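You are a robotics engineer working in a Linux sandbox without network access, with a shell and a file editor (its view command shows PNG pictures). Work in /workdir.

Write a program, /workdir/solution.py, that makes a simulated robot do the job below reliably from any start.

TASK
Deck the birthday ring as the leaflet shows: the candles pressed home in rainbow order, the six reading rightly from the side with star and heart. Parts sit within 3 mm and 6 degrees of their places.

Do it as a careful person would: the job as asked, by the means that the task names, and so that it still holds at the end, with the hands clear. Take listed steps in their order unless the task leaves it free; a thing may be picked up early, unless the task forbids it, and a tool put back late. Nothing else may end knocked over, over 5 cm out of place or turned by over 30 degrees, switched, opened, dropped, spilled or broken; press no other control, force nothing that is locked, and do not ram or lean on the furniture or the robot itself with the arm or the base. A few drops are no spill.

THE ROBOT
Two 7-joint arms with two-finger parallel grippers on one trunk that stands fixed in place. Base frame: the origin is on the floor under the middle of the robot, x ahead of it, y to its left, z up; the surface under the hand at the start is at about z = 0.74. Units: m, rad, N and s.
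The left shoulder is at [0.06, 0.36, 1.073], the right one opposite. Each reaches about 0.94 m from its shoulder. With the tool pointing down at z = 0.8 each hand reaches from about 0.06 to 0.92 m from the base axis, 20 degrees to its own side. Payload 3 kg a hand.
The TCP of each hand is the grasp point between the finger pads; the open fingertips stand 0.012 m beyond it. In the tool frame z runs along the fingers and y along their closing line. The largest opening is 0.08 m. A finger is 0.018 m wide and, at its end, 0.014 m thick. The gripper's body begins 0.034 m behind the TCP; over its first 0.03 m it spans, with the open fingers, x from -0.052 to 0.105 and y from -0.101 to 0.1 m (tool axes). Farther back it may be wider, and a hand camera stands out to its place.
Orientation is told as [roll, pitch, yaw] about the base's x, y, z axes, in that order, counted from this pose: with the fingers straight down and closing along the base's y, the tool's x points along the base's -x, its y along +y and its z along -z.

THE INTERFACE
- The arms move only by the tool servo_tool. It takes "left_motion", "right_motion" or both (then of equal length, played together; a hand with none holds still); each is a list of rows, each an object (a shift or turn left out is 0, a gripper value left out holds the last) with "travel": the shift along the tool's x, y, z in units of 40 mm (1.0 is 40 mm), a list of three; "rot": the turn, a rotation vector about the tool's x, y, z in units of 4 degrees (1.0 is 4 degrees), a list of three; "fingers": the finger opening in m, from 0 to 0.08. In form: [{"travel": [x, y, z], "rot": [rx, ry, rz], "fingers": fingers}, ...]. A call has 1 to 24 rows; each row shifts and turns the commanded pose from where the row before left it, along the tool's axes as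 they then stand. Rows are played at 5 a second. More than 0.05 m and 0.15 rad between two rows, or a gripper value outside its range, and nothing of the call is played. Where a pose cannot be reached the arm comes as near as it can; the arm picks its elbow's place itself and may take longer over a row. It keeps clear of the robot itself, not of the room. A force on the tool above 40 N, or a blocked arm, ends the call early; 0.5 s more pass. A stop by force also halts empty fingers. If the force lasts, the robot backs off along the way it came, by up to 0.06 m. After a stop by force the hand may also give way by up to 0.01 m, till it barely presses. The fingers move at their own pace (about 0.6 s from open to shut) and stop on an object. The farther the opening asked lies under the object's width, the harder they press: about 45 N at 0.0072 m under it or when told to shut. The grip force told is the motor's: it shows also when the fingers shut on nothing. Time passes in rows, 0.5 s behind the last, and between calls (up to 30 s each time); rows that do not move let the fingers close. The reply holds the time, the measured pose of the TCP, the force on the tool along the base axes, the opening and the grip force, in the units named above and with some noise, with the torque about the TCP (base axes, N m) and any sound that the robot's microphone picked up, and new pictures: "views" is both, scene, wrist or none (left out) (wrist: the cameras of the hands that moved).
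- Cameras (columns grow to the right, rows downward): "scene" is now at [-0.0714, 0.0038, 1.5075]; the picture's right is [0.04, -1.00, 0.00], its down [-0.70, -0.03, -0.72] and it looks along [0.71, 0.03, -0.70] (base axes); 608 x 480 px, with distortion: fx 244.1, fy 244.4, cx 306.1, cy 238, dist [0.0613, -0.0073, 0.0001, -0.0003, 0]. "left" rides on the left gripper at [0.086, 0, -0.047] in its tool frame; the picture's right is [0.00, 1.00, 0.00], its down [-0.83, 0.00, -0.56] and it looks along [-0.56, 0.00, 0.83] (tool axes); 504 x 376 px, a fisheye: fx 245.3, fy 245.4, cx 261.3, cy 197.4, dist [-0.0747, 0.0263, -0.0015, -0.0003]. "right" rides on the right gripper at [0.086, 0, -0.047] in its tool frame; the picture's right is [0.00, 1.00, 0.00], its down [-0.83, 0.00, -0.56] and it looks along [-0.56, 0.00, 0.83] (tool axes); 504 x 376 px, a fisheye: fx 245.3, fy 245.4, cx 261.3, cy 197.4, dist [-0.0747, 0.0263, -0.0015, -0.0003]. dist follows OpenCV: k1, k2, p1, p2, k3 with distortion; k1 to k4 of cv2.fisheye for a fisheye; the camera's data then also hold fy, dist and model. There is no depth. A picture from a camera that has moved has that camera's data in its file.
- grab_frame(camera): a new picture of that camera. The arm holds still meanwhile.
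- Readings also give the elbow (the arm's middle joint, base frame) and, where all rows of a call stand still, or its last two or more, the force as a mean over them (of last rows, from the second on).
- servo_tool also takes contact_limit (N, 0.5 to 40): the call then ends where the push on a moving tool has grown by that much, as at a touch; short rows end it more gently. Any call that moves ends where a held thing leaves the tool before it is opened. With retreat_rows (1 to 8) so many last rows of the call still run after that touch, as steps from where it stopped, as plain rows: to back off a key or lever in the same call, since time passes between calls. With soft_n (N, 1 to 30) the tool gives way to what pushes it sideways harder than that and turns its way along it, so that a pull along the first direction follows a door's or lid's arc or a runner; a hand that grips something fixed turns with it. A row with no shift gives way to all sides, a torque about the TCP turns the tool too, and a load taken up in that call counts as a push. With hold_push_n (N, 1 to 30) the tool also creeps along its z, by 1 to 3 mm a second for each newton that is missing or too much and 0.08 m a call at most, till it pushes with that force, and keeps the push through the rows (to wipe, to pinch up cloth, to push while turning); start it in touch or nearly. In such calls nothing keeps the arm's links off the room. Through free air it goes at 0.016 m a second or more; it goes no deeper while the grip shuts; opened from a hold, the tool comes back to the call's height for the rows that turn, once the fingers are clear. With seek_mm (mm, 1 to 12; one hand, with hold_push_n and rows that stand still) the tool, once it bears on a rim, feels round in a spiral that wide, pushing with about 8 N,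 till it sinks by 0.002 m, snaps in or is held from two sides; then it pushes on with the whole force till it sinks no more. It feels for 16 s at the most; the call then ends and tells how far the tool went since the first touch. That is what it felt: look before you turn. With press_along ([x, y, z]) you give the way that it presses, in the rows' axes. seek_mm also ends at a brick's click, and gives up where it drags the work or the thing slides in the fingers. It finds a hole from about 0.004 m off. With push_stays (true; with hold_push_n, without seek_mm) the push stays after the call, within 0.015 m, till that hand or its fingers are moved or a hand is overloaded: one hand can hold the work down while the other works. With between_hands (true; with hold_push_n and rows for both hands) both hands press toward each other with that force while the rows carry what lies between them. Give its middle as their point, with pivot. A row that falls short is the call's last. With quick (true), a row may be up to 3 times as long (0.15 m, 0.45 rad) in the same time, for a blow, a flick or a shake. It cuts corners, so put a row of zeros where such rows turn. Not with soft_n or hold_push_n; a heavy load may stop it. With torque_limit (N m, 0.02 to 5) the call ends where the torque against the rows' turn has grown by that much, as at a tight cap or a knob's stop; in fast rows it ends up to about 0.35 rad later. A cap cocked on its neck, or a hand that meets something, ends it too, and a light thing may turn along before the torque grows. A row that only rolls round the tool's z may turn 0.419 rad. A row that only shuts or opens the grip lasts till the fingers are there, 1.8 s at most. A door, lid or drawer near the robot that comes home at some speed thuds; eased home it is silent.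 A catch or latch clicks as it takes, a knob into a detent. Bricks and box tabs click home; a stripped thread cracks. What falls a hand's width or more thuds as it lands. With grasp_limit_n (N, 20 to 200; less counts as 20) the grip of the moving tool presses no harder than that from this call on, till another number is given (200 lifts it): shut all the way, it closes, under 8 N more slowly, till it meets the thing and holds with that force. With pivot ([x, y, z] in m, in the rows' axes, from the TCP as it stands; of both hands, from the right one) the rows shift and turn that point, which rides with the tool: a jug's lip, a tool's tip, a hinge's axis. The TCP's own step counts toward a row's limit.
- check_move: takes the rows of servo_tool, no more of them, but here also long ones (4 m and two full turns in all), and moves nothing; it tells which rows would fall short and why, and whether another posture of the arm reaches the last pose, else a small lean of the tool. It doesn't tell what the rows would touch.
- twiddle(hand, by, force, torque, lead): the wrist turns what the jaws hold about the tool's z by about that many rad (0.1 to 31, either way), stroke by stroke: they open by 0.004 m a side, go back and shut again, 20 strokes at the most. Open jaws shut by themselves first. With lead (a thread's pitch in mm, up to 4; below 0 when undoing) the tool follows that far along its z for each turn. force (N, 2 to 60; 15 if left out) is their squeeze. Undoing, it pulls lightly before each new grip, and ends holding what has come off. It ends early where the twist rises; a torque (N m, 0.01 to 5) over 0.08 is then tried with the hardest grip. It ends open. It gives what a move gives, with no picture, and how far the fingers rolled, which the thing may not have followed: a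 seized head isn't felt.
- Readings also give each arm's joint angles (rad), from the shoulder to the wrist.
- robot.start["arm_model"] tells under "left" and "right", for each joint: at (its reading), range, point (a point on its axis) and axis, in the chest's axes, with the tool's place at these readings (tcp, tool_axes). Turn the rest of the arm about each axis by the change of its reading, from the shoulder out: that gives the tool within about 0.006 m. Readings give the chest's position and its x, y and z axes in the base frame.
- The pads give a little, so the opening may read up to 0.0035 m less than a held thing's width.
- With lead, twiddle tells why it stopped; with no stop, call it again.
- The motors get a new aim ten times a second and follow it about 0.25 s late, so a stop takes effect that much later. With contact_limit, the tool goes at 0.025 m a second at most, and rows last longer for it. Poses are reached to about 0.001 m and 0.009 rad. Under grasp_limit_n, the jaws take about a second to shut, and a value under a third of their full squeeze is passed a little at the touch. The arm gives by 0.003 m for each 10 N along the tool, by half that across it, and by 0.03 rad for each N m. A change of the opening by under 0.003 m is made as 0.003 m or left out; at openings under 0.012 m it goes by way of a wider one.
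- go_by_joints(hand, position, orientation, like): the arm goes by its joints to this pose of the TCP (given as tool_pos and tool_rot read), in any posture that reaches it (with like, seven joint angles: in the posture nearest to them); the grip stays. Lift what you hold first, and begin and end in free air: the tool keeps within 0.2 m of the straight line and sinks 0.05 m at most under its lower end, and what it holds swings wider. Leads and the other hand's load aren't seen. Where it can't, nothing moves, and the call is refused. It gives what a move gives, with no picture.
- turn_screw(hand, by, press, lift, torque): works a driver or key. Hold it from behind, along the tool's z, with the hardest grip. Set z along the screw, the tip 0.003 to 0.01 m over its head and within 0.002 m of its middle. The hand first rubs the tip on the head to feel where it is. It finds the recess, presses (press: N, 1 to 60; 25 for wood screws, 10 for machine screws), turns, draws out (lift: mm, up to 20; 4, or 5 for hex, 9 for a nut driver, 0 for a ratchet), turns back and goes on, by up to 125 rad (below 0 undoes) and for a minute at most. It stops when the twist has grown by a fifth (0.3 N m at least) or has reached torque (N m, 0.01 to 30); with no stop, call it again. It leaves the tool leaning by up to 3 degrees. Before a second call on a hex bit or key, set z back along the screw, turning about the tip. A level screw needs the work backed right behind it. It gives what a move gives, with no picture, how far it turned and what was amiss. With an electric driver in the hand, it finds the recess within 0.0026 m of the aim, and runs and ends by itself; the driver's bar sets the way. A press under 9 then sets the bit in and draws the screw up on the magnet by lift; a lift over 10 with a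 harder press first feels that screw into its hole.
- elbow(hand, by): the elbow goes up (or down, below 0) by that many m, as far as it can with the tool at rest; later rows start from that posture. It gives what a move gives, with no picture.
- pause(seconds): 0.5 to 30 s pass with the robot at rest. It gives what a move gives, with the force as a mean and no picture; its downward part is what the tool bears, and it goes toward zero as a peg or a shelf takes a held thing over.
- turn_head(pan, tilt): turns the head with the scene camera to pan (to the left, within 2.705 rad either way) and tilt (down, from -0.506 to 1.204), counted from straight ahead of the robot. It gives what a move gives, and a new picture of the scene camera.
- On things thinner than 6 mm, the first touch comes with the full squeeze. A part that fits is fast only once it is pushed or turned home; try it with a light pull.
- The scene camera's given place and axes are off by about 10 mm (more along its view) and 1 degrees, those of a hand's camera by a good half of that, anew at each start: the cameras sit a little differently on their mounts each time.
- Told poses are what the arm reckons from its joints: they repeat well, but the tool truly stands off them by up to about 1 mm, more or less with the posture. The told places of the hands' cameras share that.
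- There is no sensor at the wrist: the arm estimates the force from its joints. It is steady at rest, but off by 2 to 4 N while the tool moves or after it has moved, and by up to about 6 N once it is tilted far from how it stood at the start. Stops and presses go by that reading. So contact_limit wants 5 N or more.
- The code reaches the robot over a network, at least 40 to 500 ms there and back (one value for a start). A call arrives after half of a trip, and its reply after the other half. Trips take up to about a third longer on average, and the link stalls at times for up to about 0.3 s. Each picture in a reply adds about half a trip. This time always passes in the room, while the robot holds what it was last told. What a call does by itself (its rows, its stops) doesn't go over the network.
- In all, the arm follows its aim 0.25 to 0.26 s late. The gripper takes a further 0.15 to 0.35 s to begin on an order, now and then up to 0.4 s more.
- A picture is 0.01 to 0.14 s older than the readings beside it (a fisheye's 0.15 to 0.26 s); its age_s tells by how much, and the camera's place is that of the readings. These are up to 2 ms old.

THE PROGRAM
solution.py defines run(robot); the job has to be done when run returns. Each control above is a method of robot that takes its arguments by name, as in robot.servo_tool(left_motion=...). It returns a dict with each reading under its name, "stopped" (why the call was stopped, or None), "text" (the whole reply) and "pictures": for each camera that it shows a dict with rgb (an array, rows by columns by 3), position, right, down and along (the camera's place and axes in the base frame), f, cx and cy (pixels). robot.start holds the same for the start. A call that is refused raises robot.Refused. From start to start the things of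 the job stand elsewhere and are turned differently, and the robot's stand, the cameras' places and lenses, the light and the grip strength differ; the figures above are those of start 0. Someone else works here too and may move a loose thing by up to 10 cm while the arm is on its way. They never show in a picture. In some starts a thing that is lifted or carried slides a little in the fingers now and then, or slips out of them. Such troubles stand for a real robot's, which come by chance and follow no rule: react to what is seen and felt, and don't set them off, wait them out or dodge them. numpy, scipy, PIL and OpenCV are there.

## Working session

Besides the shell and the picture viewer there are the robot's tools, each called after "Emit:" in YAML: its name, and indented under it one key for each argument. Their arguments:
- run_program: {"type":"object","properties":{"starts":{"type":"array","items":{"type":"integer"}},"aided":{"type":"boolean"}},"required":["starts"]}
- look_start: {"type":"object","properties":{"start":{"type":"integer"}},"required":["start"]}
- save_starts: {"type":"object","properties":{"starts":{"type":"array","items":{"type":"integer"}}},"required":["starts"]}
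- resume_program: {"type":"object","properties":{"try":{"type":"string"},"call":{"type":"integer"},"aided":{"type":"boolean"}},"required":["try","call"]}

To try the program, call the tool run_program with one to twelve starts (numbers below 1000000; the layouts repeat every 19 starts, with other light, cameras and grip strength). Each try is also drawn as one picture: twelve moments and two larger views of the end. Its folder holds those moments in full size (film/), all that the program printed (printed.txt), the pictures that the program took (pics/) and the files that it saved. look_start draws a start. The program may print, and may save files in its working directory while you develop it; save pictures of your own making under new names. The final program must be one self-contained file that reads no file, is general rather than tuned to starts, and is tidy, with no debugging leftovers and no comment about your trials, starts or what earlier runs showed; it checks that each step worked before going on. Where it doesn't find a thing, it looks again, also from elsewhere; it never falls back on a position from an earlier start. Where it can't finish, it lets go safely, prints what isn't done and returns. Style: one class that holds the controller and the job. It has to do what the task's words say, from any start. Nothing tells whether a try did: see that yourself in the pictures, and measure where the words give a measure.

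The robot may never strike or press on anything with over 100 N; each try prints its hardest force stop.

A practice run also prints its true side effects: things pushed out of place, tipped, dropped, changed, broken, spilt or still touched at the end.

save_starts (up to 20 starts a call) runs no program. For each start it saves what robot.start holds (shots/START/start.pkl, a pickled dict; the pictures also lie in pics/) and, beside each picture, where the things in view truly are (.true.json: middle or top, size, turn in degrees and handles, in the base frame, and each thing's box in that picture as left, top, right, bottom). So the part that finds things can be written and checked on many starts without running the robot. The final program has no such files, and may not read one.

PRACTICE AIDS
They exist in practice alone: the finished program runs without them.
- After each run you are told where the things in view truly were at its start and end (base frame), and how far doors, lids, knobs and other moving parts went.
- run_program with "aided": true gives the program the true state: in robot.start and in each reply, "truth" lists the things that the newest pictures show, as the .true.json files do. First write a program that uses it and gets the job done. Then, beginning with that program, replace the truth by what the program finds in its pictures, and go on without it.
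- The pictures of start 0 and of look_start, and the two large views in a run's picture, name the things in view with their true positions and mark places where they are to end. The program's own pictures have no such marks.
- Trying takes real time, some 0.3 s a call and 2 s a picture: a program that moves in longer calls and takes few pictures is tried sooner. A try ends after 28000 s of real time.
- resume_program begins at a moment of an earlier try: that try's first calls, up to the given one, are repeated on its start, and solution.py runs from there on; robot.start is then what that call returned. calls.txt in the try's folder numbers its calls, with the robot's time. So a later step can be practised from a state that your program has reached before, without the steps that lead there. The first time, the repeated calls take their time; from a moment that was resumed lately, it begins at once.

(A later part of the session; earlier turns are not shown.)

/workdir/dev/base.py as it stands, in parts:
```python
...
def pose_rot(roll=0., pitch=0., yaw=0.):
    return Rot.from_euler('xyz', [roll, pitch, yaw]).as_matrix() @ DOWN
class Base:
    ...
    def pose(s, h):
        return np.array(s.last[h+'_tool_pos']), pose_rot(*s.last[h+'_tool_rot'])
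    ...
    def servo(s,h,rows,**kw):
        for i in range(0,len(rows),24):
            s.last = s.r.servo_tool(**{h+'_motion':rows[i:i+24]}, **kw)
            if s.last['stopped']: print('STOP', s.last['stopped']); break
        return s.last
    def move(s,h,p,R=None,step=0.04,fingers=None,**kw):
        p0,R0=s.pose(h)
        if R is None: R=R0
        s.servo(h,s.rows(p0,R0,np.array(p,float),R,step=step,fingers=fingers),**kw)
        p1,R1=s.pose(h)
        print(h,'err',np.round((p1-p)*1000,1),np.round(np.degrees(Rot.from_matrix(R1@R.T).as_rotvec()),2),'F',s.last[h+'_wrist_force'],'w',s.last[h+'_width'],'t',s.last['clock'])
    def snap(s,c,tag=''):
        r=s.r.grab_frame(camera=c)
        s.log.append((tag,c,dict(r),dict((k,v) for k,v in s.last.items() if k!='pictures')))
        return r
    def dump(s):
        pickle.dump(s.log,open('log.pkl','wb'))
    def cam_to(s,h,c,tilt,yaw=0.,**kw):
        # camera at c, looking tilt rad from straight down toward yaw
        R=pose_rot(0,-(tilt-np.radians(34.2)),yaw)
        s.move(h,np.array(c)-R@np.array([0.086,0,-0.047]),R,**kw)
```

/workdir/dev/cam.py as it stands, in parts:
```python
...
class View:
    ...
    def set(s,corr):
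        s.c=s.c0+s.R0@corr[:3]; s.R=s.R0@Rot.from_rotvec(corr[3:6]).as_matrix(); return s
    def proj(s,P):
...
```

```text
truly, at the end (base frame, m): birthday ring middle [0.602, -0.065, 0.753], turned -106.0 degrees; number six middle [0.698, -0.092, 0.801], turned -106.0 degrees; wooden star middle [0.521, -0.007, 0.785], turned -106.0 degrees; wooden heart middle [0.502, -0.072, 0.783], turned -106.0 degrees; birthday candle middle [0.577, 0.032, 0.798], turned 164.0 degrees; birthday candle middle [0.646, 0.025, 0.798], turned 164.0 degrees; birthday candle middle [0.693, -0.024, 0.798], turned -156.0 degrees; birthday candle middle [0.658, -0.148, 0.798], turned -56.0 degrees; birthday candle middle [0.592, -0.164, 0.798], turned 164.0 degrees; birthday candle middle [0.53, -0.135, 0.798], turned 165.0 degrees; candle block middle [0.633, -0.381, 0.754], turned -116.0 degrees; figure holder middle [0.677, 0.223, 0.753], turned -119.0 degrees
ong as the tool got
green grip 25.8 lift [ 0 -1 25] t0 w0.0150 | carried [ 0  0 26] t0 w0.0150 | dz 0.8 | heard: snap | F [-8.6, -2.1, 25.4] dz -0.7 | F [0.0, 2.7, 2.4] [0.75, 0.845] 0 t 91.9
STOP stopped in row 5 (right hand): the force on the tool changed by as much as was asked; the commanded pose now lies on the row's line, as far along as the tool got
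STOP stopped in row 8 (right hand): it sank and bears again, or is held from two sides; the commanded pose is now the measured one
orange grip 25.7 lift [ 1  0 28] t1 w0.0150 | carried [ 1  1 27] t1 w0.0150 | dz 16.9 | seek dz 2.2 | heard: snap | F [-6.7, -0.7, 24.8] dz 0.7 | F [-0.5, 2.9, 1.0] [0.75, 0.845] 0 t 124.2
STOP stopped in row 9 (right hand): the force on the tool changed by as much as was asked; the commanded pose now lies on the row's line, as far along as the tool got
blue grip 25.9 lift [ 0 -1 25] t0 w0.0150 | carried [ 1  1 26] t1 w0.0150 | dz 0.4 | heard: snap | F [-6.7, -1.1, 27.2] dz -0.8 | F [1.2, -0.3, 0.4] [0.75, 0.845] 0 t 153.3
STOP stopped in row 10 (right hand): the force on the tool changed by as much as was asked; the commanded pose now lies on the row's line, as far along as the tool got
red grip 26.3 lift [ 0 -1 26] t0 w0.0150 | carried [ 1  1 26] t0 w0.0150 | dz 0.9 | heard: snap | F [-6.1, -2.0, 25.5] dz -0.2 | F [-1.9, 3.3, 1.0] [0.75, 0.845] 0 t 183.2
STOP stopped in row 5 (right hand): the force on the tool changed by as much as was asked; the commanded pose now lies on the row's line, as far along as the tool got
STOP stopped in row 8 (right hand): it sank and bears again, or is held from two sides; the commanded pose is now the measured one
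purple grip 26.1 lift [ 1  0 26] t0 w0.0150 | carried [ 1  0 27] t0 w0.0150 | dz 16.1 | seek dz 1.2 | heard: snap | F [-10.5, -2.8, 25.5] dz -0.4 | F [-3.6, -2.4, 1.1] [0.75, 0.845] 0 t 215.4
STOP stopped in row 9 (left hand): the force on the tool changed by as much as was asked; the commanded pose now lies on the row's line, as far along as the tool got
star grip 25.5 lift [ 0  0 20] t0 w0.0080 | carried [-1 -1 19] t0 w0.0080 | dz -1.0 | F [-1.2, 3.1, 14.3] dz -0.9 | F [2.2, -0.3, 2.2] [0.75, 0.821] 0 t 249.1
STOP stopped in row 9 (left hand): the force on the tool changed by as much as was asked; the commanded pose now lies on the row's line, as far along as the tool got
heart grip 26.4 lift [ 0  0 20] t0 w0.0080 | carried [-1  0 20] t0 w0.0080 | dz 0.0 | F [-2.5, 2.2, 15.5] dz -0.2 | F [-0.2, -0.6, 1.7] [0.75, 0.816] 0 t 277.4

start 18: the program ran to its end; ended at 258 s after 171 calls; force stops 0; side effects: none; picture: runs/006_start18/film.png
truly, at the start (base frame, m): birthday ring middle [0.631, 0.065, 0.753], turned 124.0 degrees; number six middle [0.694, 0.362, 0.801], turned 23.0 degrees; wooden star middle [0.714, 0.316, 0.785], turned 23.0 degrees; wooden heart middle [0.674, 0.408, 0.783], turned 23.0 degrees; birthday candle middle [0.815, -0.204, 0.797], turned -87.0 degrees; birthday candle middle [0.758, -0.257, 0.797], turned -87.0 degrees; birthday candle middle [0.752, -0.157, 0.797], turned -87.0 degrees; birthday candle middle [0.818, -0.254, 0.797], turned -87.0 degrees; birthday candle middle [0.755, -0.207, 0.797], turned -87.0 degrees; birthday candle middle [0.812, -0.154, 0.797], turned -87.0 degrees; figure holder middle [0.694, 0.362, 0.753], turned -67.0 degrees; leaflet middle [0.945, 0.133, 0.873], turned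 -92.0 degrees
truly, at the end (base frame, m): birthday ring middle [0.631, 0.065, 0.753], turned 124.0 degrees; number six middle [0.548, 0.009, 0.801], turned 124.0 degrees; wooden star middle [0.728, 0.09, 0.785], turned -56.0 degrees; wooden heart middle [0.689, 0.146, 0.783], turned -56.0 degrees; birthday candle middle [0.721, 0.021, 0.798], turned -146.0 degrees; birthday candle middle [0.672, -0.026, 0.798], turned -146.0 degrees; birthday candle middle [0.603, -0.031, 0.798], turned -106.0 degrees; birthday candle middle [0.531, 0.075, 0.798], turned -6.0 degrees; birthday candle middle [0.561, 0.137, 0.798], turned -146.0 degrees; birthday candle middle [0.624, 0.165, 0.798], turned -146.0 degrees; figure holder middle [0.694, 0.362, 0.753], turned -67.0 degrees
.2
STOP stopped in row 9 (right hand): the force on the tool changed by as much as was asked; the commanded pose now lies on the row's line, as far along as the tool got
green grip 22.6 lift [ 0  0 27] t0 w0.0151 | carried [-1  0 27] t0 w0.0151 | dz 1.1 | heard: snap | F [-5.1, -2.7, 26.6] dz -4.4 | F [-0.2, 1.8, 0.4] [0.75, 0.845] 0 t 93.0
STOP stopped in row 9 (right hand): the force on the tool changed by as much as was asked; the commanded pose now lies on the row's line, as far along as the tool got
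orange grip 22.6 lift [ 0  0 27] t0 w0.0151 | carried [ 1  0 28] t0 w0.0151 | dz 1.5 | heard: snap | F [-6.2, -5.3, 27.2] dz 0.5 | F [2.8, 0.9, 0.7] [0.75, 0.845] 0 t 118.4
STOP stopped in row 9 (right hand): the force on the tool changed by as much as was asked; the commanded pose now lies on the row's line, as far along as the tool got
blue grip 21.9 lift [-1  1 26] t0 w0.0151 | carried [-1  0 27] t1 w0.0151 | dz 1.0 | heard: snap | F [-7.1, -6.6, 28.6] dz -0.2 | F [0.6, 2.0, 0.9] [0.75, 0.845] 0 t 143.5
STOP stopped in row 9 (right hand): the force on the tool changed by as much as was asked; the commanded pose now lies on the row's line, as far along as the tool got
red grip 21.9 lift [ 0  0 25] t1 w0.0151 | carried [ 0  0 25] t0 w0.0151 | dz -0.1 | heard: snap | F [-5.9, -4.3, 26.6] dz -1.6 | F [2.6, -0.3, 1.3] [0.75, 0.845] 0 t 169.1
STOP stopped in row 9 (right hand): the force on the tool changed by as much as was asked; the commanded pose now lies on the row's line, as far along as the tool got
purple grip 22.1 lift [-1  0 27] t0 w0.0151 | carried [-1 -1 27] t0 w0.0151 | dz 1.2 | heard: snap | F [-4.8, -5.6, 26.7] dz -0.1 | F [1.8, 3.2, 1.4] [0.75, 0.845] 0 t 193.9
STOP stopped in row 9 (left hand): the force on the tool changed by as much as was asked; the commanded pose now lies on the row's line, as far along as the tool got
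star grip 22.1 lift [ 1 -1 21] t0 w0.0081 | carried [ 0  0 21] t0 w0.0081 | dz 0.0 | F [-4.6, -1.3, 16.1] dz -0.1 | F [-1.3, -2.4, 0.6] [0.75, 0.821] 0 t 224.1
STOP stopped in row 6 (left hand): the force on the tool changed by as much as was asked; the commanded pose now lies on the row's line, as far along as the tool got
STOP stopped in row 8 (left hand): it sank and bears again, or is held from two sides; the commanded pose is now the measured one
heart grip 22.1 lift [ 1  0 20] t1 w0.0081 | carried [ 0  0 20] t0 w0.0081 | dz 13.3 | seek dz 0.3 | F [-5.1, 0.2, 14.7] dz -0.1 | F [-0.6, -1.9, 1.4] [0.75, 0.816] 0 t 254.7

start 21: the program ran to its end; ended at 278 s after 172 calls; force stops 0; side effects: none; picture: runs/006_start21/film.png
truly, at the start (base frame, m): birthday ring middle [0.56, 0.1, 0.753], turned -98.0 degrees; number six middle [0.641, 0.389, 0.801], turned -26.0 degrees; wooden star middle [0.62, 0.344, 0.785], turned -26.0 degrees; wooden heart middle [0.663, 0.434, 0.783], turned -26.0 degrees; birthday candle middle [0.609, -0.171, 0.797], turned -72.0 degrees; birthday candle middle [0.567, -0.237, 0.797], turned -72.0 degrees; birthday candle middle [0.536, -0.142, 0.797], turned -72.0 degrees; birthday candle middle [0.624, -0.219, 0.797], turned -72.0 degrees; birthday candle middle [0.552, -0.19, 0.797], turned -72.0 degrees; birthday candle middle [0.593, -0.124, 0.797], turned -72.0 degrees; figure holder middle [0.641, 0.389, 0.753], turned -116.0 degrees; candle block middle [0.58, -0.18, 0.754], turned -72.0 degrees; leaflet middle [0.891, 0.125, 0.873], turned -85.0 degrees
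truly, at the end (base frame, m): birthday ring middle [0.559, 0.1, 0.753], turned -98.0 degrees; number six middle [0.658, 0.086, 0.801], turned -98.0 degrees; wooden star middle [0.471, 0.148, 0.785], turned -98.0 degrees; wooden heart middle [0.461, 0.08, 0.783], turned -98.0 degrees; birthday candle middle [0.522, 0.193, 0.798], turned 172.0 degrees; birthday candle middle [0.591, 0.195, 0.798], turned 173.0 degrees; birthday candle middle [0.644, 0.153, 0.798], turned -148.0 degrees; birthday candle middle [0.626, 0.026, 0.798], turned -48.0 degrees; birthday candle middle [0.562, 0.0, 0.798], turned 171.0 degrees; birthday candle middle [0.497, 0.022, 0.798], turned 172.0 degrees; figure holder middle [0.641, 0.389, 0.753], turned -116.0 degrees; candle block middle [0.58, -0.18, 0.754], turned -72.0 degrees
 on the row's line, as far along as the tool got
green grip 43.0 lift [ 0  0 26] t0 w0.0150 | carried [ 0  0 27] t0 w0.0150 | dz 1.8 | heard: snap | F [-6.2, -4.3, 26.2] dz 0.4 | F [0.6, 0.8, 1.3] [0.75, 0.845] 0 t 87.5
STOP stopped in row 8 (right hand): it sank and bears again, or is held from two sides; the commanded pose is now the measured one
orange grip 43.0 lift [ 0  0 27] t0 w0.0150 | carried [ 0  0 26] t0 w0.0150 | dz 44.9 | seek dz 1.3 | heard: snap | F [-3.4, 1.1, 25.6] dz 0.0 | F [2.0, 5.1, 2.3] [0.75, 0.845] 0 t 128.9
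STOP stopped in row 5 (right hand): the force on the tool changed by as much as was asked; the commanded pose now lies on the row's line, as far along as the tool got
STOP stopped in row 8 (right hand): it sank and bears again, or is held from two sides; the commanded pose is now the measured one
blue grip 43.3 lift [ 1 -1 26] t0 w0.0150 | carried [ 1  0 27] t1 w0.0150 | dz 16.2 | seek dz 1.4 | heard: snap | F [-2.3, -2.5, 26.0] dz 0.0 | F [0.1, -1.2, 1.9] [0.75, 0.845] 0 t 160.0
STOP stopped in row 5 (right hand): the force on the tool changed by as much as was asked; the commanded pose now lies on the row's line, as far along as the tool got
STOP stopped in row 8 (right hand): it sank and bears again, or is held from two sides; the commanded pose is now the measured one
red grip 43.0 lift [ 1  1 26] t1 w0.0150 | carried [ 1  1 26] t1 w0.0150 | dz 15.7 | seek dz 1.0 | heard: snap | F [-5.4, -4.1, 26.0] dz -0.2 | F [0.4, 2.5, -0.5] [0.75, 0.845] 0 t 191.1
STOP stopped in row 9 (right hand): the force on the tool changed by as much as was asked; the commanded pose now lies on the row's line, as far along as the tool got
purple grip 42.9 lift [ 0 -1 27] t0 w0.0150 | carried [ 1 -1 26] t0 w0.0150 | dz 0.9 | heard: snap | F [-8.5, -2.1, 26.0] dz -0.2 | F [-2.1, 0.6, 1.3] [0.75, 0.845] 0 t 218.6
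STOP stopped in row 9 (left hand): the force on the tool changed by as much as was asked; the commanded pose now lies on the row's line, as far along as the tool got
star grip 43.1 lift [ 1  0 21] t0 w0.0079 | carried [ 0  0 20] t0 w0.0079 | dz 0.2 | F [-2.8, 0.9, 14.9] dz 0.2 | F [0.8, -0.2, 0.9] [0.75, 0.821] 0 t 248.2
STOP stopped in row 9 (left hand): the force on the tool changed by as much as was asked; the commanded pose now lies on the row's line, as far along as the tool got
heart grip 42.7 lift [ 1  0 19] t0 w0.0079 | carried [ 1  0 19] t0 w0.0079 | dz -1.2 | F [-4.5, 2.2, 15.1] dz -1.2 | F [-0.2, -1.6, 0.9] [0.75, 0.816] 0 t 274.7

start 22: the program ran to its end; ended at 299 s after 170 calls; force stops 0; side effects: none; picture: runs/006_start22/film.png
truly, at the start (base frame, m): birthday ring middle [0.551, -0.005, 0.753], turned 92.0 degrees; number six middle [0.547, 0.25, 0.801], turned -24.0 degrees; wooden star middle [0.527, 0.204, 0.785], turned -24.0 degrees; wooden heart middle [0.566, 0.296, 0.783], turned -24.0 degrees; birthday candle middle [0.636, -0.327, 0.797], turned -111.0 degrees; birthday candle middle [0.561, -0.351, 0.797], turned -111.0 degrees; birthday candle middle [0.598, -0.258, 0.797], turned -111.0 degrees; birthday candle middle [0.617, -0.373, 0.797], turned -111.0 degrees; birthday candle middle [0.58, -0.305, 0.797], turned -111.0 degrees; birthday candle middle [0.654, -0.28, 0.797], turned -111.0 degrees; candle block middle [0.608, -0.316, 0.754], turned -111.0 degrees; figure holder middle [0.547, 0.25, 0.753], turned -114.0 degrees; leaflet middle [0.859, -0.056, 0.873], turned -87.0 degrees
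truly, at the end (base frame, m): birthday ring middle [0.55, -0.005, 0.753], turned 92.0 degrees; number six middle [0.45, -0.009, 0.801], turned 92.0 degrees; wooden star middle [0.645, -0.036, 0.785], turned -88.0 degrees; wooden heart middle [0.643, 0.033, 0.783], turned -88.0 degrees; birthday candle middle [0.603, -0.09, 0.798], turned -179.0 degrees; birthday candle middle [0.536, -0.104, 0.798], turned -178.0 degrees; birthday candle middle [0.476, -0.072, 0.798], turned -139.0 degrees; birthday candle middle [0.472, 0.057, 0.798], turned -38.0 degrees; birthday candle middle [0.53, 0.093, 0.798], turned -179.0 degrees; birthday candle middle [0.597, 0.083, 0.798], turned -178.0 degrees; candle block middle [0.608, -0.316, 0.754], turned -111.0 degrees; figure holder middle [0.546, 0.25, 0.753], turned -114.0 degrees
 26] t0 w0.0150 | carried [ 0  0 26] t1 w0.0150 | dz 1.2 | heard: snap | F [-6.6, -5.6, 26.5] dz -3.6 | F [-0.7, -0.1, 0.7] [0.75, 0.845] 0 t 78.7
STOP stopped in row 9 (right hand): the force on the tool changed by as much as was asked; the commanded pose now lies on the row's line, as far along as the tool got
green grip 22.1 lift [-1  1 27] t0 w0.0150 | carried [ 0  1 26] t0 w0.0150 | dz 1.2 | heard: snap | F [-6.4, -7.5, 27.4] dz 0.0 | F [1.1, -1.3, 1.2] [0.75, 0.845] 0 t 109.0
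STOP stopped in row 9 (right hand): the force on the tool changed by as much as was asked; the commanded pose now lies on the row's line, as far along as the tool got
orange grip 22.4 lift [ 0  0 26] t0 w0.0150 | carried [ 0  0 27] t0 w0.0150 | dz 1.7 | heard: snap | F [-7.5, -6.4, 28.3] dz 0.4 | F [-0.6, -1.5, 1.2] [0.75, 0.845] 0 t 139.6
STOP stopped in row 9 (right hand): the force on the tool changed by as much as was asked; the commanded pose now lies on the row's line, as far along as the tool got
blue grip 22.1 lift [ 1  1 26] t0 w0.0150 | carried [ 1 -1 27] t1 w0.0150 | dz 1.5 | heard: snap | F [-6.2, -6.6, 26.6] dz 0.0 | F [2.0, -0.7, 0.9] [0.75, 0.845] 0 t 171.1
STOP stopped in row 9 (right hand): the force on the tool changed by as much as was asked; the commanded pose now lies on the row's line, as far along as the tool got
red grip 22.2 lift [ 0  0 26] t0 w0.0150 | carried [ 0 -1 26] t0 w0.0150 | dz 0.9 | heard: snap | F [-6.2, -5.7, 27.8] dz -0.5 | F [2.3, -1.3, -0.1] [0.75, 0.845] 0 t 202.8
STOP stopped in row 9 (right hand): the force on the tool changed by as much as was asked; the commanded pose now lies on the row's line, as far along as the tool got
purple grip 22.0 lift [-1  0 26] t0 w0.0150 | carried [ 0 -1 25] t0 w0.0150 | dz 0.7 | heard: snap | F [-4.1, -3.8, 25.3] dz -0.7 | F [2.2, 0.6, 1.2] [0.75, 0.845] 0 t 233.1
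STOP stopped in row 9 (left hand): the force on the tool changed by as much as was asked; the commanded pose now lies on the row's line, as far along as the tool got
star grip 21.8 lift [ 0 -1 20] t0 w0.0080 | carried [ 1 -1 20] t0 w0.0080 | dz -0.3 | F [-3.2, 2.7, 14.9] dz -0.3 | F [-0.8, -0.4, 0.3] [0.75, 0.821] 0 t 265.9
STOP stopped in row 9 (left hand): the force on the tool changed by as much as was asked; the commanded pose now lies on the row's line, as far along as the tool got
heart grip 22.0 lift [ 0  0 21] t0 w0.0080 | carried [ 0  0 21] t0 w0.0080 | dz 0.3 | F [-3.0, 1.6, 14.8] dz 0.3 | F [-1.1, -0.6, 2.1] [0.75, 0.816] 0 t 294.9
```

```bash
cd /workdir; for s in 5 6 11 21; do echo == $s; grep -v "changed by as much" runs/006_start$s/printed.txt | cut -c1-200 | grep -v "heard: snap | F.*" ; done; grep -h MOVED runs/006_start*/printed.txt | wc -l; grep  "^six" runs/006_start*/printed.txt | cut -c1-130; python3 -c "
import pickle
for s,ks in ((5,('orange','purple','heart')),(11,('six','orange')),(6,('purple','star')),(21,('orange',))):
    L=pickle.load(open(f'runs/006_start{s}/log.pkl','rb'))
    for l in L:
        if l[0].split()[:1] and l[0].split()[0] in ks and l[0].split()[1] in ('carried',): print(s,l[0],l[3][l[1]+'_tool_pos'],l[3][l[1]+'_tool_rot'],l[3][l[1]+'_joint angles'],l[3]['stopped'], [x for x in l[3]['text'].split('\n') if 'allow' in x or 'short' in x])
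"
```

```text
== 5
six grip 35.1 lift [ 0  0 26] t1 w0.0080 | carried [-1  0 26] t0 w0.0080 | dz 1.4 | F [-1.7, 1.7, 15.2] dz 1.2 | F [-0.8, 0.2, 0.3] [0.75, 0.852] 0 t 40.0
STOP stopped in row 8 (right hand): it sank and bears again, or is held from two sides; the commanded pose is now the measured one
  MOVED green [0.593, 0.125, 0.798] -36.0 -> [0.607, 0.129, 0.798] -42.0 0 t 138.0
  MOVED ring [0.674, 0.066, 0.753] 94.0 -> [0.681, 0.061, 0.753] 88.0 0 t 138.0
  MOVED six [0.574, 0.06, 0.801] 93.0 -> [0.581, 0.066, 0.801] 88.0 0 t 138.0
orange grip 35.2 lift [ 1 -1 49] t0 w0.0130 | carried [ 0  1 50] t0 w0.0130 | dz 22.8 | seek dz 23.3 | F [-11.8, -4.5, 28.3] dz 23.4 | F [-0.6, -0.2, 0.8] [0.75, 0.845] 0 t 138.0
STOP stopped in row 3 (right hand): the held thing left the tool; the commanded pose is now the measured one
purple grip 35.2 lift [ -1   1 162] t0 w0.0000 | carried [-222 -107  162] t0 w0.0000 [0.75, 0.845] 0 t 217.5
star grip 34.8 lift [ 0  0 20] t0 w0.0080 | carried [-2 -1 21] t0 w0.0080 | dz -0.5 | F [-6.3, 3.9, 14.6] dz -0.7 | F [-0.5, 1.3, 2.4] [0.75, 0.821] 0 t 252.5
STOP stopped in row 3 (left hand): the held thing left the tool; the commanded pose is now the measured one
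heart grip 34.6 lift [  1   0 177] t1 w0.0000 | carried [ 288 -134  178] t1 w0.0000 [0.75, 0.816] 1 t 272.1
== 6
six grip 21.3 lift [ 0 -1 25] t1 w0.0080 | carried [ 0  0 25] t0 w0.0080 | dz 0.2 | F [-1.4, 3.0, 15.0] dz 0.2 | F [1.5, -0.3, 0.9] [0.75, 0.852] 0 t 40.8
STOP stopped in row 8 (right hand): it sank and bears again, or is held from two sides; the commanded pose is now the measured one
  MOVED yellow [0.56, -0.181, 0.798] -139.0 -> [0.558, -0.184, 0.798] -142.0 0 t 167.8
  MOVED green [0.562, -0.052, 0.798] -40.0 -> [0.565, -0.056, 0.798] -43.0 0 t 167.8
  MOVED ring [0.638, -0.117, 0.753] 90.0 -> [0.638, -0.124, 0.753] 87.0 0 t 167.8
STOP stopped in row 8 (right hand): it sank and bears again, or is held from two sides; the commanded pose is now the measured one
red grip 21.0 lift [ 0  0 26] t1 w0.0148 | carried [-1  0 26] t0 w0.0148 | dz 15.8 | seek dz -1.0 | F [-9.2, -5.1, 26.2] dz -8.5 | F [1.7, -2.4, 2.1] [0.75, 0.845] 0 t 241.9
purple grip 21.0 lift [-1 -1 27] t0 w0.0148 | carried [-2  0 26] t0 w0.0148 | dz 15.6 | seek dz 13.3 | F [-7.1, 2.2, 25.7] dz 3.2 | F [-1.2, 0.0, 0.3] [0.74, 0.755] 90 t 292.2
star grip 20.8 lift [ 0  0 21] t0 w0.0080 | carried [ 0  0 21] t0 w0.0080 | dz 109.9 | seek dz 30.3 | F [1.1, 0.9, 2.3] dz 11.2 | F [1.2, 1.5, 1.3] [0.74, 0.748] 90 t 343.6
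heart grip 21.5 lift [ 0  0 20] t0 w0.0080 | carried [ 0  0 20] t0 w0.0080 | dz 32.6 | seek dz 16.1 | F [-0.8, -0.9, 14.1] dz 16.1 | F [-0.6, 1.4, 0.5] [0.766, 0.832] 0 t 394.3
== 11
six grip 32.0 lift [-1  0 43] t0 w0.0073 | carried [ 0  0 43] t1 w0.0073 | dz 18.4 | seek dz 17.6 | F [-0.7, 0.0, 14.4] dz 17.6 | F [0.3, -1.7, 0.9] [0.75, 0.852] 0 t 55.2
STOP stopped in row 3 (right hand): the held thing left the tool; the commanded pose is now the measured one
orange grip 31.5 lift [  0   0 156] t1 w0.0000 | carried [-245  -30  163] t0 w0.0000 [0.75, 0.845] 0 t 134.3
purple grip 32.2 lift [ 0  0 26] t0 w0.0150 | carried [ 0  1 25] t0 w0.0150 | dz 27.8 | seek dz 13.7 | F [1.0, -1.6, 26.7] dz 13.6 | F [-0.7, -0.3, -0.8] [0.74, 0.755] 90 t 233.3
star grip 31.7 lift [ 1  0 20] t0 w0.0079 | carried [-1  0 21] t0 w0.0079 | dz 0.1 | F [-2.4, 1.9, 16.6] dz 0.0 | F [2.5, -0.7, 1.1] [0.75, 0.821] 0 t 264.6
heart grip 32.0 lift [ 0 -1 20] t0 w0.0079 | carried [ 0  0 20] t0 w0.0079 | dz 0.2 | F [-3.2, 3.6, 15.8] dz 0.0 | F [0.7, 2.1, 1.7] [0.75, 0.816] 0 t 292.8
== 21
six grip 43.2 lift [ 1  0 24] t0 w0.0079 | carried [ 2 -1 25] t0 w0.0079 | dz -0.2 | F [-4.1, 0.7, 15.5] dz -0.3 | F [-0.4, -0.6, 2.0] [0.75, 0.852] 0 t 31.8
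STOP stopped in row 8 (right hand): it sank and bears again, or is held from two sides; the commanded pose is now the measured one
STOP stopped in row 8 (right hand): it sank and bears again, or is held from two sides; the commanded pose is now the measured one
STOP stopped in row 8 (right hand): it sank and bears again, or is held from two sides; the commanded pose is now the measured one
star grip 43.1 lift [ 1  0 21] t0 w0.0079 | carried [ 0  0 20] t0 w0.0079 | dz 0.2 | F [-2.8, 0.9, 14.9] dz 0.2 | F [0.8, -0.2, 0.9] [0.75, 0.821] 0 t 248.2
heart grip 42.7 lift [ 1  0 19] t0 w0.0079 | carried [ 1  0 19] t0 w0.0079 | dz -1.2 | F [-4.5, 2.2, 15.1] dz -1.2 | F [-0.2, -1.6, 0.9] [0.75, 0.816] 0 t 274.7
6
runs/006_start10/printed.txt:six grip 42.1 lift [ 0  1 24] t0 w0.0081 | carried [-1  1 25] t0 w0.0081 | dz -0.1 | F [-5.5, 2.8, 15
runs/006_start11/printed.txt:six grip 32.0 lift [-1  0 43] t0 w0.0073 | carried [ 0  0 43] t1 w0.0073 | dz 18.4 | seek dz 17.6 | F
runs/006_start12/printed.txt:six grip 26.1 lift [ 1 -1 27] t0 w0.0080 | carried [ 1  1 26] t0 w0.0080 | dz 0.8 | F [-2.3, 2.5, 14.
runs/006_start15/printed.txt:six grip 43.0 lift [ 0 -1 24] t1 w0.0080 | carried [-1  1 24] t1 w0.0080 | dz -0.1 | F [-1.3, 2.7, 14
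runs/006_start17/printed.txt:six grip 26.0 lift [-1  0 25] t1 w0.0080 | carried [-2 -1 26] t1 w0.0080 | dz 0.1 | F [-0.1, 0.9, 14.
runs/006_start18/printed.txt:six grip 21.8 lift [ 0  0 25] t1 w0.0081 | carried [ 1  0 25] t0 w0.0081 | dz -0.6 | F [-3.8, -0.9, 1
runs/006_start21/printed.txt:six grip 43.2 lift [ 1  0 24] t0 w0.0079 | carried [ 2 -1 25] t0 w0.0079 | dz -0.2 | F [-4.1, 0.7, 15
runs/006_start22/printed.txt:six grip 22.0 lift [ 2  0 24] t1 w0.0080 | carried [ 1  0 25] t0 w0.0080 | dz -0.1 | F [-2.5, 4.7, 14
runs/006_start3/printed.txt:six grip 33.4 lift [ 1  0 25] t0 w0.0081 | carried [ 0  0 25] t0 w0.0081 | dz -0.2 | F [-1.3, 4.4, 16.
runs/006_start5/printed.txt:six grip 35.1 lift [ 0  0 26] t1 w0.0080 | carried [-1  0 26] t0 w0.0080 | dz 1.4 | F [-1.7, 1.7, 15.2
runs/006_start6/printed.txt:six grip 21.3 lift [ 0 -1 25] t1 w0.0080 | carried [ 0  0 25] t0 w0.0080 | dz 0.2 | F [-1.4, 3.0, 15.0
runs/006_start9/printed.txt:six grip 34.9 lift [ 0  0 24] t0 w0.0081 | carried [ 0  0 24] t0 w0.0081 | dz -0.8 | F [-3.1, 2.9, 14.
5 orange carried [0.6631, -0.0332, 0.9588] [0.005, -0.005, -1.498] [0.468, 0.527, 0.035, 1.618, -0.03, 0.995, 2.012] None ["right joints allow a turn about the tool's z of: [0.175, -6.109]"]
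5 purple carried [0.7193, 0.0935, 0.9612] [0.001, 0.005, -1.375] [0.853, 1.372, -1.309, 0.436, 1.257, 1.639, 1.808] None ['right hand out of reach, approached as far as the arm can: row 10 (row 10: the arm is stretched; short by 0.027 m and 0.122 rad)', "right joints allow a turn about the tool's z of: [0.175, -5.411]"]
5 heart carried [0.7763, 0.0919, 0.9614] [0.003, -0.001, -1.607] [-0.154, 1.052, 0.958, 1.068, -0.812, 1.367, -0.941] None ["left joints allow a turn about the tool's z of: [2.793, -3.142]"]
11 six carried [0.5352, 0.0745, 0.9599] [0.002, -0.002, 1.554] [-0.742, 0.693, 1.398, 2.115, -0.808, 1.058, -3.648] None ["left joints allow a turn about the tool's z of: [0.0, -6.109]"]
11 orange carried [0.6158, -0.0246, 0.96] [-0.001, -0.002, -1.59] [0.71, 0.424, -0.187, 1.787, 0.094, 0.942, 2.073] None ["right joints allow a turn about the tool's z of: [0.0, -6.283]"]
6 purple carried [0.6943, -0.0405, 0.9594] [0.005, -0.002, -1.635] [0.787, 0.646, -0.412, 1.482, 0.272, 1.068, 1.953] None ["right joints allow a turn about the tool's z of: [0.175, -6.109]"]
6 star carried [0.7019, -0.1191, 0.9607] [0.004, -0.002, -1.384] [0.571, 1.141, 0.216, 0.557, -0.199, 1.45, -0.698] None ['left hand out of reach, approached as far as the arm can: row 12 (row 12: the arm is stretched; short by 0.028 m and 0.122 rad)', "left joints allow a turn about the tool's z of: [2.967, -2.793]"]
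21 orange carried [0.5896, 0.1887, 0.9604] [-0.002, 0.004, -1.677] [1.435, 1.36, -1.497, 1.052, 1.354, 1.611, 2.063] None ['right hand out of reach, approached as far as the arm can: row 16 (row 16: joint 7 at its end (1 is at the shoulder); short by 0.006 m and 0.035 rad)', "right joints allow a turn about the tool's z of: [0.0, -5.76]"]
```

```bash
cd /workdir; cat dev/base.py | sed "s/^        print(h,'err'.*$/        pass/; s/print('STOP', s.last\['stopped'\]); //" > solution.py; cat >> solution.py <<'EOF'
def run(robot):
    b=Base(robot)
    still=lambda n,f=None:[{'travel':[0,0,0]} if f is None else {'fingers':f} for _ in range(n)]
    home=dict(left=[0.38,0.52,1.05],right=[0.38,-0.52,1.05])
    for h in home: b.move(h,home[h],pose_rot(),fingers=0.08)
    b.snap('scene','parked')
    ring=np.array([0.681,0.061])
    h='left'
    for yaw,tilt,d in ((0,20,0.28),(0,45,0.25),(50,34,0.25),(-60,34,0.25),(-130,25,0.3)):
        y=np.radians(yaw); t=np.radians(tilt)
        b.cam_to(h,[ring[0]-d*np.sin(t)*np.cos(y),ring[1]-d*np.sin(t)*np.sin(y),0.766+d*np.cos(t)],t,y)
        b.snap(h,'cal')
    b.cam_to(h,[0.45,0.065,1.0],np.radians(34),0)
    for z,t in ((0.88,55),(0.84,62)):
        b.cam_to(h,[0.445,0.069,z],np.radians(t),0); b.snap(h,'six')
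    b.cam_to(h,[0.45,0.065,1.0],np.radians(34),0)
    a=np.radians(-72)
    b.cam_to(h,[0.653-0.135*np.cos(a),0.384-0.135*np.sin(a),1.0],np.radians(34),a)
    for z,t in ((0.87,55),(0.84,60)):
        b.cam_to(h,[0.653-0.135*np.cos(a),0.384-0.135*np.sin(a),z],np.radians(t),a); b.snap(h,'heart')
    b.cam_to(h,[0.653-0.135*np.cos(a),0.384-0.135*np.sin(a),1.0],np.radians(34),a)
    b.move(h,home[h],pose_rot())
    h='right'; c=np.array([0.657,-0.144,0.845]); R=pose_rot(0,0,0)
    b.move(h,[0.65,-0.2,0.95],R,fingers=0.0)
    out=[]
    for x,y in [(x,0) for x in (-0.06,-0.052,-0.044,-0.036,-0.028,-0.02,0.02,0.028,0.036,0.044,0.055,0.07,0.085,0.1,0.108,0.116)]+[(0.086,y) for y in (0.018,0.026,0.034,0.044)]+[(x,0.05) for x in (-0.044,-0.036,-0.028,-0.02,0.028,0.036)]+[(0,y) for y in (0.025,0.035,0.07,0.09,0.1,0.11)]:
        p=c-R@np.array([x,y,0])
        b.move(h,[p[0],p[1],0.87],R); b.move(h,[p[0],p[1],0.782],R,step=0.004,contact_limit=5)
        q=b.pose(h)[0]; out.append((round(x*1000),round(y*1000),round((0.845-q[2])*1000,1),bool(b.last['stopped'])))
        b.move(h,[p[0],p[1],0.87],R)
    print(out)
    b.move(h,[0.55,-0.2,0.95],R); b.move(h,[0.55,-0.3,0.95],R)
    b.move(h,[0.6,-0.02,0.95],R); b.move(h,[0.681,0.061,0.95],R,fingers=0.02)
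    b.move(h,home[h],R)
    b.dump()
EOF
```

```text
(no output)
```

Emit:
resume_program:
  try: "006_start5"
  call: 161
  aided: true

```text
start 5: the program ran to its end; ended at 572 s after 128 calls; force stops 0; side effects: none; picture: runs/007_start5/film.png
truly, at the start (base frame, m): birthday ring middle [0.674, 0.067, 0.753], turned 93.0 degrees; number six middle [0.67, 0.334, 0.801], turned 18.0 degrees; wooden star middle [0.685, 0.286, 0.785], turned 18.0 degrees; wooden heart middle [0.654, 0.382, 0.783], turned 18.0 degrees; birthday candle middle [0.642, -0.191, 0.797], turned -107.0 degrees; birthday candle middle [0.57, -0.221, 0.797], turned -107.0 degrees; birthday candle middle [0.599, -0.125, 0.797], turned -107.0 degrees; birthday candle middle [0.627, -0.239, 0.797], turned -107.0 degrees; birthday candle middle [0.584, -0.173, 0.797], turned -107.0 degrees; birthday candle middle [0.656, -0.143, 0.797], turned -107.0 degrees; candle block middle [0.613, -0.182, 0.754], turned -107.0 degrees; figure holder middle [0.67, 0.334, 0.753], turned -72.0 degrees
truly, at the end (base frame, m): birthday ring middle [0.681, 0.061, 0.753], turned 88.0 degrees; number six middle [0.581, 0.065, 0.801], turned 88.0 degrees; wooden star middle [0.773, 0.023, 0.785], turned -92.0 degrees; wooden heart middle [0.653, 0.384, 0.783], turned 18.0 degrees; birthday candle middle [0.727, -0.027, 0.798], turned 178.0 degrees; birthday candle middle [0.66, -0.036, 0.798], turned 179.0 degrees; birthday candle middle [0.602, 0.0, 0.798], turned -143.0 degrees; birthday candle middle [0.607, 0.129, 0.798], turned -42.0 degrees; birthday candle middle [0.668, 0.16, 0.798], turned 178.0 degrees; birthday candle middle [0.656, -0.137, 0.798],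 turned -117.0 degrees
[(-60, 0, np.float64(63.1), False), (-52, 0, np.float64(45.5), True), (-44, 0, np.float64(45.3), True), (-36, 0, np.float64(45.2), True), (-28, 0, np.float64(48.8), True), (-20, 0, np.float64(48.8), True), (20, 0, np.float64(62.4), False), (28, 0, np.float64(62.8), False), (36, 0, np.float64(63.2), False), (44, 0, np.float64(63.6), False), (55, 0, np.float64(62.5), False), (70, 0, np.float64(62.0), False), (85, 0, np.float64(55.2), True), (100, 0, np.float64(62.4), False), (108, 0, np.float64(63.4), False), (116, 0, np.float64(63.4), False), (86, 18, np.float64(63.1), False), (86, 26, np.float64(62.4), False), (86, 34, np.float64(63.2), False), (86, 44, np.float64(62.4), False), (-44, 50, np.float64(62.8), False), (-36, 50, np.float64(62.7), False), (-28, 50, np.float64(63.2), False), (-20, 50, np.float64(63.2), False), (28, 50, np.float64(63.2), False), (36, 50, np.float64(63.7), False), (0, 25, np.float64(34.3), True), (0, 35, np.float64(34.3), True), (0, 70, np.float64(34.5), True), (0, 90, np.float64(34.2), True), (0, 100, np.float64(62.5), False), (0, 110, np.float64(63.7), False)]
```

```bash
cd /workdir; cat > dev/ringfit.py <<'EOF'
import sys; sys.path.insert(0,'/workdir/dev')
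from cam import *
from scipy.optimize import least_squares
from scipy.ndimage import map_coordinates, gaussian_filter1d
import pickle
ANG=dict(six=90,yellow=130,green=50,orange=170,blue=10,red=210,purple=330,star=250,heart=290)
G0=np.array([0.125,0.075,0.1,0.016,0.0095,0.0042,0.0])  # Rout,Rin,Rplace,rbrass,slot half len,half width, dz brass
def model(g):
    P=[];N=[];K=[]
    t=np.linspace(0,2*np.pi,90,endpoint=False); c=np.c_[np.cos(t),np.sin(t),0*t]
    P+=[c*g[0],c*g[1]];N+=[c,-c];K+=[0]*180
    t=np.linspace(0,2*np.pi,24,endpoint=False); c=np.c_[np.cos(t),np.sin(t),0*t]
    for k,a in ANG.items():
        m=g[2]*np.array([np.cos(np.radians(a)),np.sin(np.radians(a)),0])
        if k in('six','star','heart'):
            for s in (-1,1):
                for u in np.linspace(-.7,.7,7): P.append([m+[u*g[4],s*g[5],0]]);N.append([[0,-s,0]]);K.append(2)
                for u in (-.4,0,.4): P.append([m+[s*g[4],u*g[5],0]]);N.append([[-s,0,0]]);K.append(2)
        else: P.append(m+c*g[3]+[0,0,g[6]]);N.append(-c);K+=[1]*24
    return np.vstack(P),np.vstack(N).astype(float),np.array(K)
def world(P,r,d=False):
    R=Rot.from_euler('z',r[2]).as_matrix(); return P@R.T+(0 if d else np.array([r[0],r[1],r[3]]))
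def measure(v,r,g,reach):
    P,N,K=model(g); P=world(P,r);N=world(N,r,True)
    u=v.proj(P); T=np.cross([0,0,1],N); t=v.proj(P+T*1e-4)-u; n=np.c_[t[:,1],-t[:,0]]; n/=np.linalg.norm(n,axis=1)[:,None]
    sc=((v.proj(P+N*1e-4)-u)*n).sum(1); n*=np.sign(sc)[:,None]; sc=np.abs(sc)*1e4
    im=v.rgb.astype(np.float32); sig=[im[...,0]-im[...,2],im[...,2]*1.0,im[...,0]]
    s=np.arange(-reach-2,reach+2.01,0.25); q=u[:,None]+s[None,:,None]*n[:,None]
    pr=np.zeros(q.shape[:2])
    for k in range(3): pr[K==k]=map_coordinates(sig[k],[q[K==k][...,1],q[K==k][...,0]],order=1,mode='nearest')
    d=-gaussian_filter1d(pr,3,order=1,axis=1)*4; d[:,:8]=-1e3; d[:,-8:]=-1e3
    i=d.argmax(1); ar=np.arange(len(i)); a,b,c=d[ar,i-1],d[ar,i],d[ar,i+1]
    ok=(b>4)&(a>-500)&(c>-500)&(u[:,0]>8)&(u[:,0]<495)&(u[:,1]>8)&(u[:,1]<330)&(np.linalg.norm(u-v.pp,axis=1)<225)
    ok&=(K>0)|(((v.c-P)*N).sum(1)<0); ok&=~((u[:,1]>245)&(np.abs(u[:,0]-261)>60))
    off=s[i]+0.25*0.5*(a-c)/(a-2*b+c-1e-9)
    return np.where(ok)[0],(u+off[:,None]*n)[ok],n[ok],K[ok]
def fit(sets,r0,freeg=True,freef=False,freez=False,g0=G0):
    # sets: list of list of views (one per camera)
    nc=len(sets); x=np.r_[r0[:3],0.766,g0,np.zeros(7*nc)]
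    free=np.ones(len(x),bool); free[3]=freez; free[4:11]=freeg; free[10]=False
    for c in range(nc): free[11+7*c+6]=freef
    def setc(x):
        for c,vs in enumerate(sets):
            for v in vs: v.set(x[11+7*c:17+7*c]); v.f=np.array([v.p['f'],v.p['fy']])*(1+x[17+7*c])
    for reach,kinds in ((25,(0,)),(12,(0,)),(6,(0,1,2)),(4,(0,1,2)),(3,(0,1,2)),(2,(0,1,2))):
        setc(x); M=[[measure(v,x[:4],x[4:11],reach) for v in vs] for vs in sets]
        fr=free.copy()
        if reach>4: fr[3:11]=False
        if reach>6: fr[2]=False
        def res(y,split=False):
            z=x.copy(); z[fr]=y; setc(z); P=world(model(z[4:11])[0],z[:4]); out=[]
            for vs,ms in zip(sets,M):
                for v,(i,m,n,k) in zip(vs,ms):
                    s=np.isin(k,kinds); out.append(((v.proj(P[i])-m)*n).sum(1)[s])
            return out if split else np.concatenate(out)
        y=least_squares(res,x[fr],loss='cauchy',f_scale=reach/6,x_scale=0.001,max_nfev=15).x; x[fr]=y
    setc(x)
    return x,[round(float(np.median(np.abs(o))*1.48),2) for o in res(y,True)]
if __name__=='__main__':
    np.set_printoptions(suppress=True,precision=2,linewidth=200)
    for run,r0 in (('004_start2',[0.56,0.1,np.radians(-98)]),('007_start5',[0.681,0.061,np.radians(88)])):
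        L=pickle.load(open(f'/workdir/runs/{run}/log.pkl','rb'))
        sets=[[View(l[2]['pictures'][h]) for l in L if l[0]=='cal' and l[1]==h] for h in ('left','right')]
        sets=[s for s in sets if s]
        for ss in [[s] for s in sets]:
          for ff,fz in ((0,0),(1,0),(1,1)):
            x,rm=fit(ss,r0,freef=ff,freez=fz)
            print(run,ff,fz,'ring',x[[0,1,3]]*1000,np.degrees(x[2]).round(2),'g',x[4:11]*1000,'cam',x[11:14]*1000,np.degrees(x[14:17]),'f%',round(x[17]*100,2),rm)
EOF
python3 dev/ringfit.py
```

```text
004_start2 0 0 ring [559.61 100.64 766.  ] -97.91 g [125.56  73.53  99.81  16.56  10.03   3.98   0.  ] cam [ -2.67   0.19 -16.47] [-0.08 -0.22  0.8 ] f% 0.0 [0.23, 0.44, 0.41, 0.35, 0.25, 0.51]
004_start2 1 0 ring [559.6  100.64 766.  ] -97.91 g [126.12  73.82 100.23  16.63  10.06   4.     0.  ] cam [ -2.68   0.19 -16.3 ] [-0.07 -0.22  0.8 ] f% -0.45 [0.23, 0.41, 0.37, 0.38, 0.26, 0.5]
004_start2 1 1 ring [559.53 100.64 764.34] -97.97 g [125.34  73.36  99.64  16.52  10.03   3.98   0.  ] cam [ -2.49  -1.   -15.45] [-0.17 -0.26  0.85] f% 0.34 [0.22, 0.37, 0.35, 0.36, 0.26, 0.35]
004_start2 0 0 ring [559.82 100.88 766.  ] -98.83 g [125.08  73.75  99.63  16.76  10.25   4.39   0.  ] cam [ 4.03  0.03 -0.02] [ 0.11 -0.15  0.61] f% 0.0 [0.21, 0.41, 2.12, 0.7, 0.19, 0.71]
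004_start2 1 0 ring [559.82 100.88 766.  ] -98.83 g [125.2   73.81  99.71  16.78  10.25   4.39   0.  ] cam [4.03 0.02 0.01] [ 0.11 -0.15  0.61] f% -0.09 [0.2, 0.42, 2.11, 0.72, 0.18, 0.7]
004_start2 1 1 ring [559.77 100.9  765.54] -98.7 g [124.59  73.48  99.25  16.7   10.26   4.36   0.  ] cam [ 3.65 -0.59  0.45] [ 0.02 -0.08  0.5 ] f% 0.35 [0.18, 0.45, 2.09, 0.74, 0.18, 0.63]
007_start5 0 0 ring [681.2   59.74 766.  ] 87.23 g [126.33  74.4  100.46  17.01  10.66   4.55   0.  ] cam [ 3.96 -1.09  2.72] [-0.35  0.03  0.39] f% 0.0 [0.21, 0.26, 0.3, 0.27, 0.25]
007_start5 1 0 ring [681.21  59.72 766.  ] 87.24 g [127.79  75.21 101.57  17.2   10.78   4.64   0.  ] cam [ 3.88 -0.97  2.24] [-0.31  0.05  0.39] f% -0.87 [0.22, 0.24, 0.31, 0.26, 0.23]
007_start5 1 1 ring [681.21  59.72 765.96] 87.24 g [127.78  75.2  101.56  17.2   10.78   4.63   0.  ] cam [ 3.88 -1.01  2.23] [-0.31  0.05  0.39] f% -0.85 [0.22, 0.24, 0.31, 0.25, 0.23]
```

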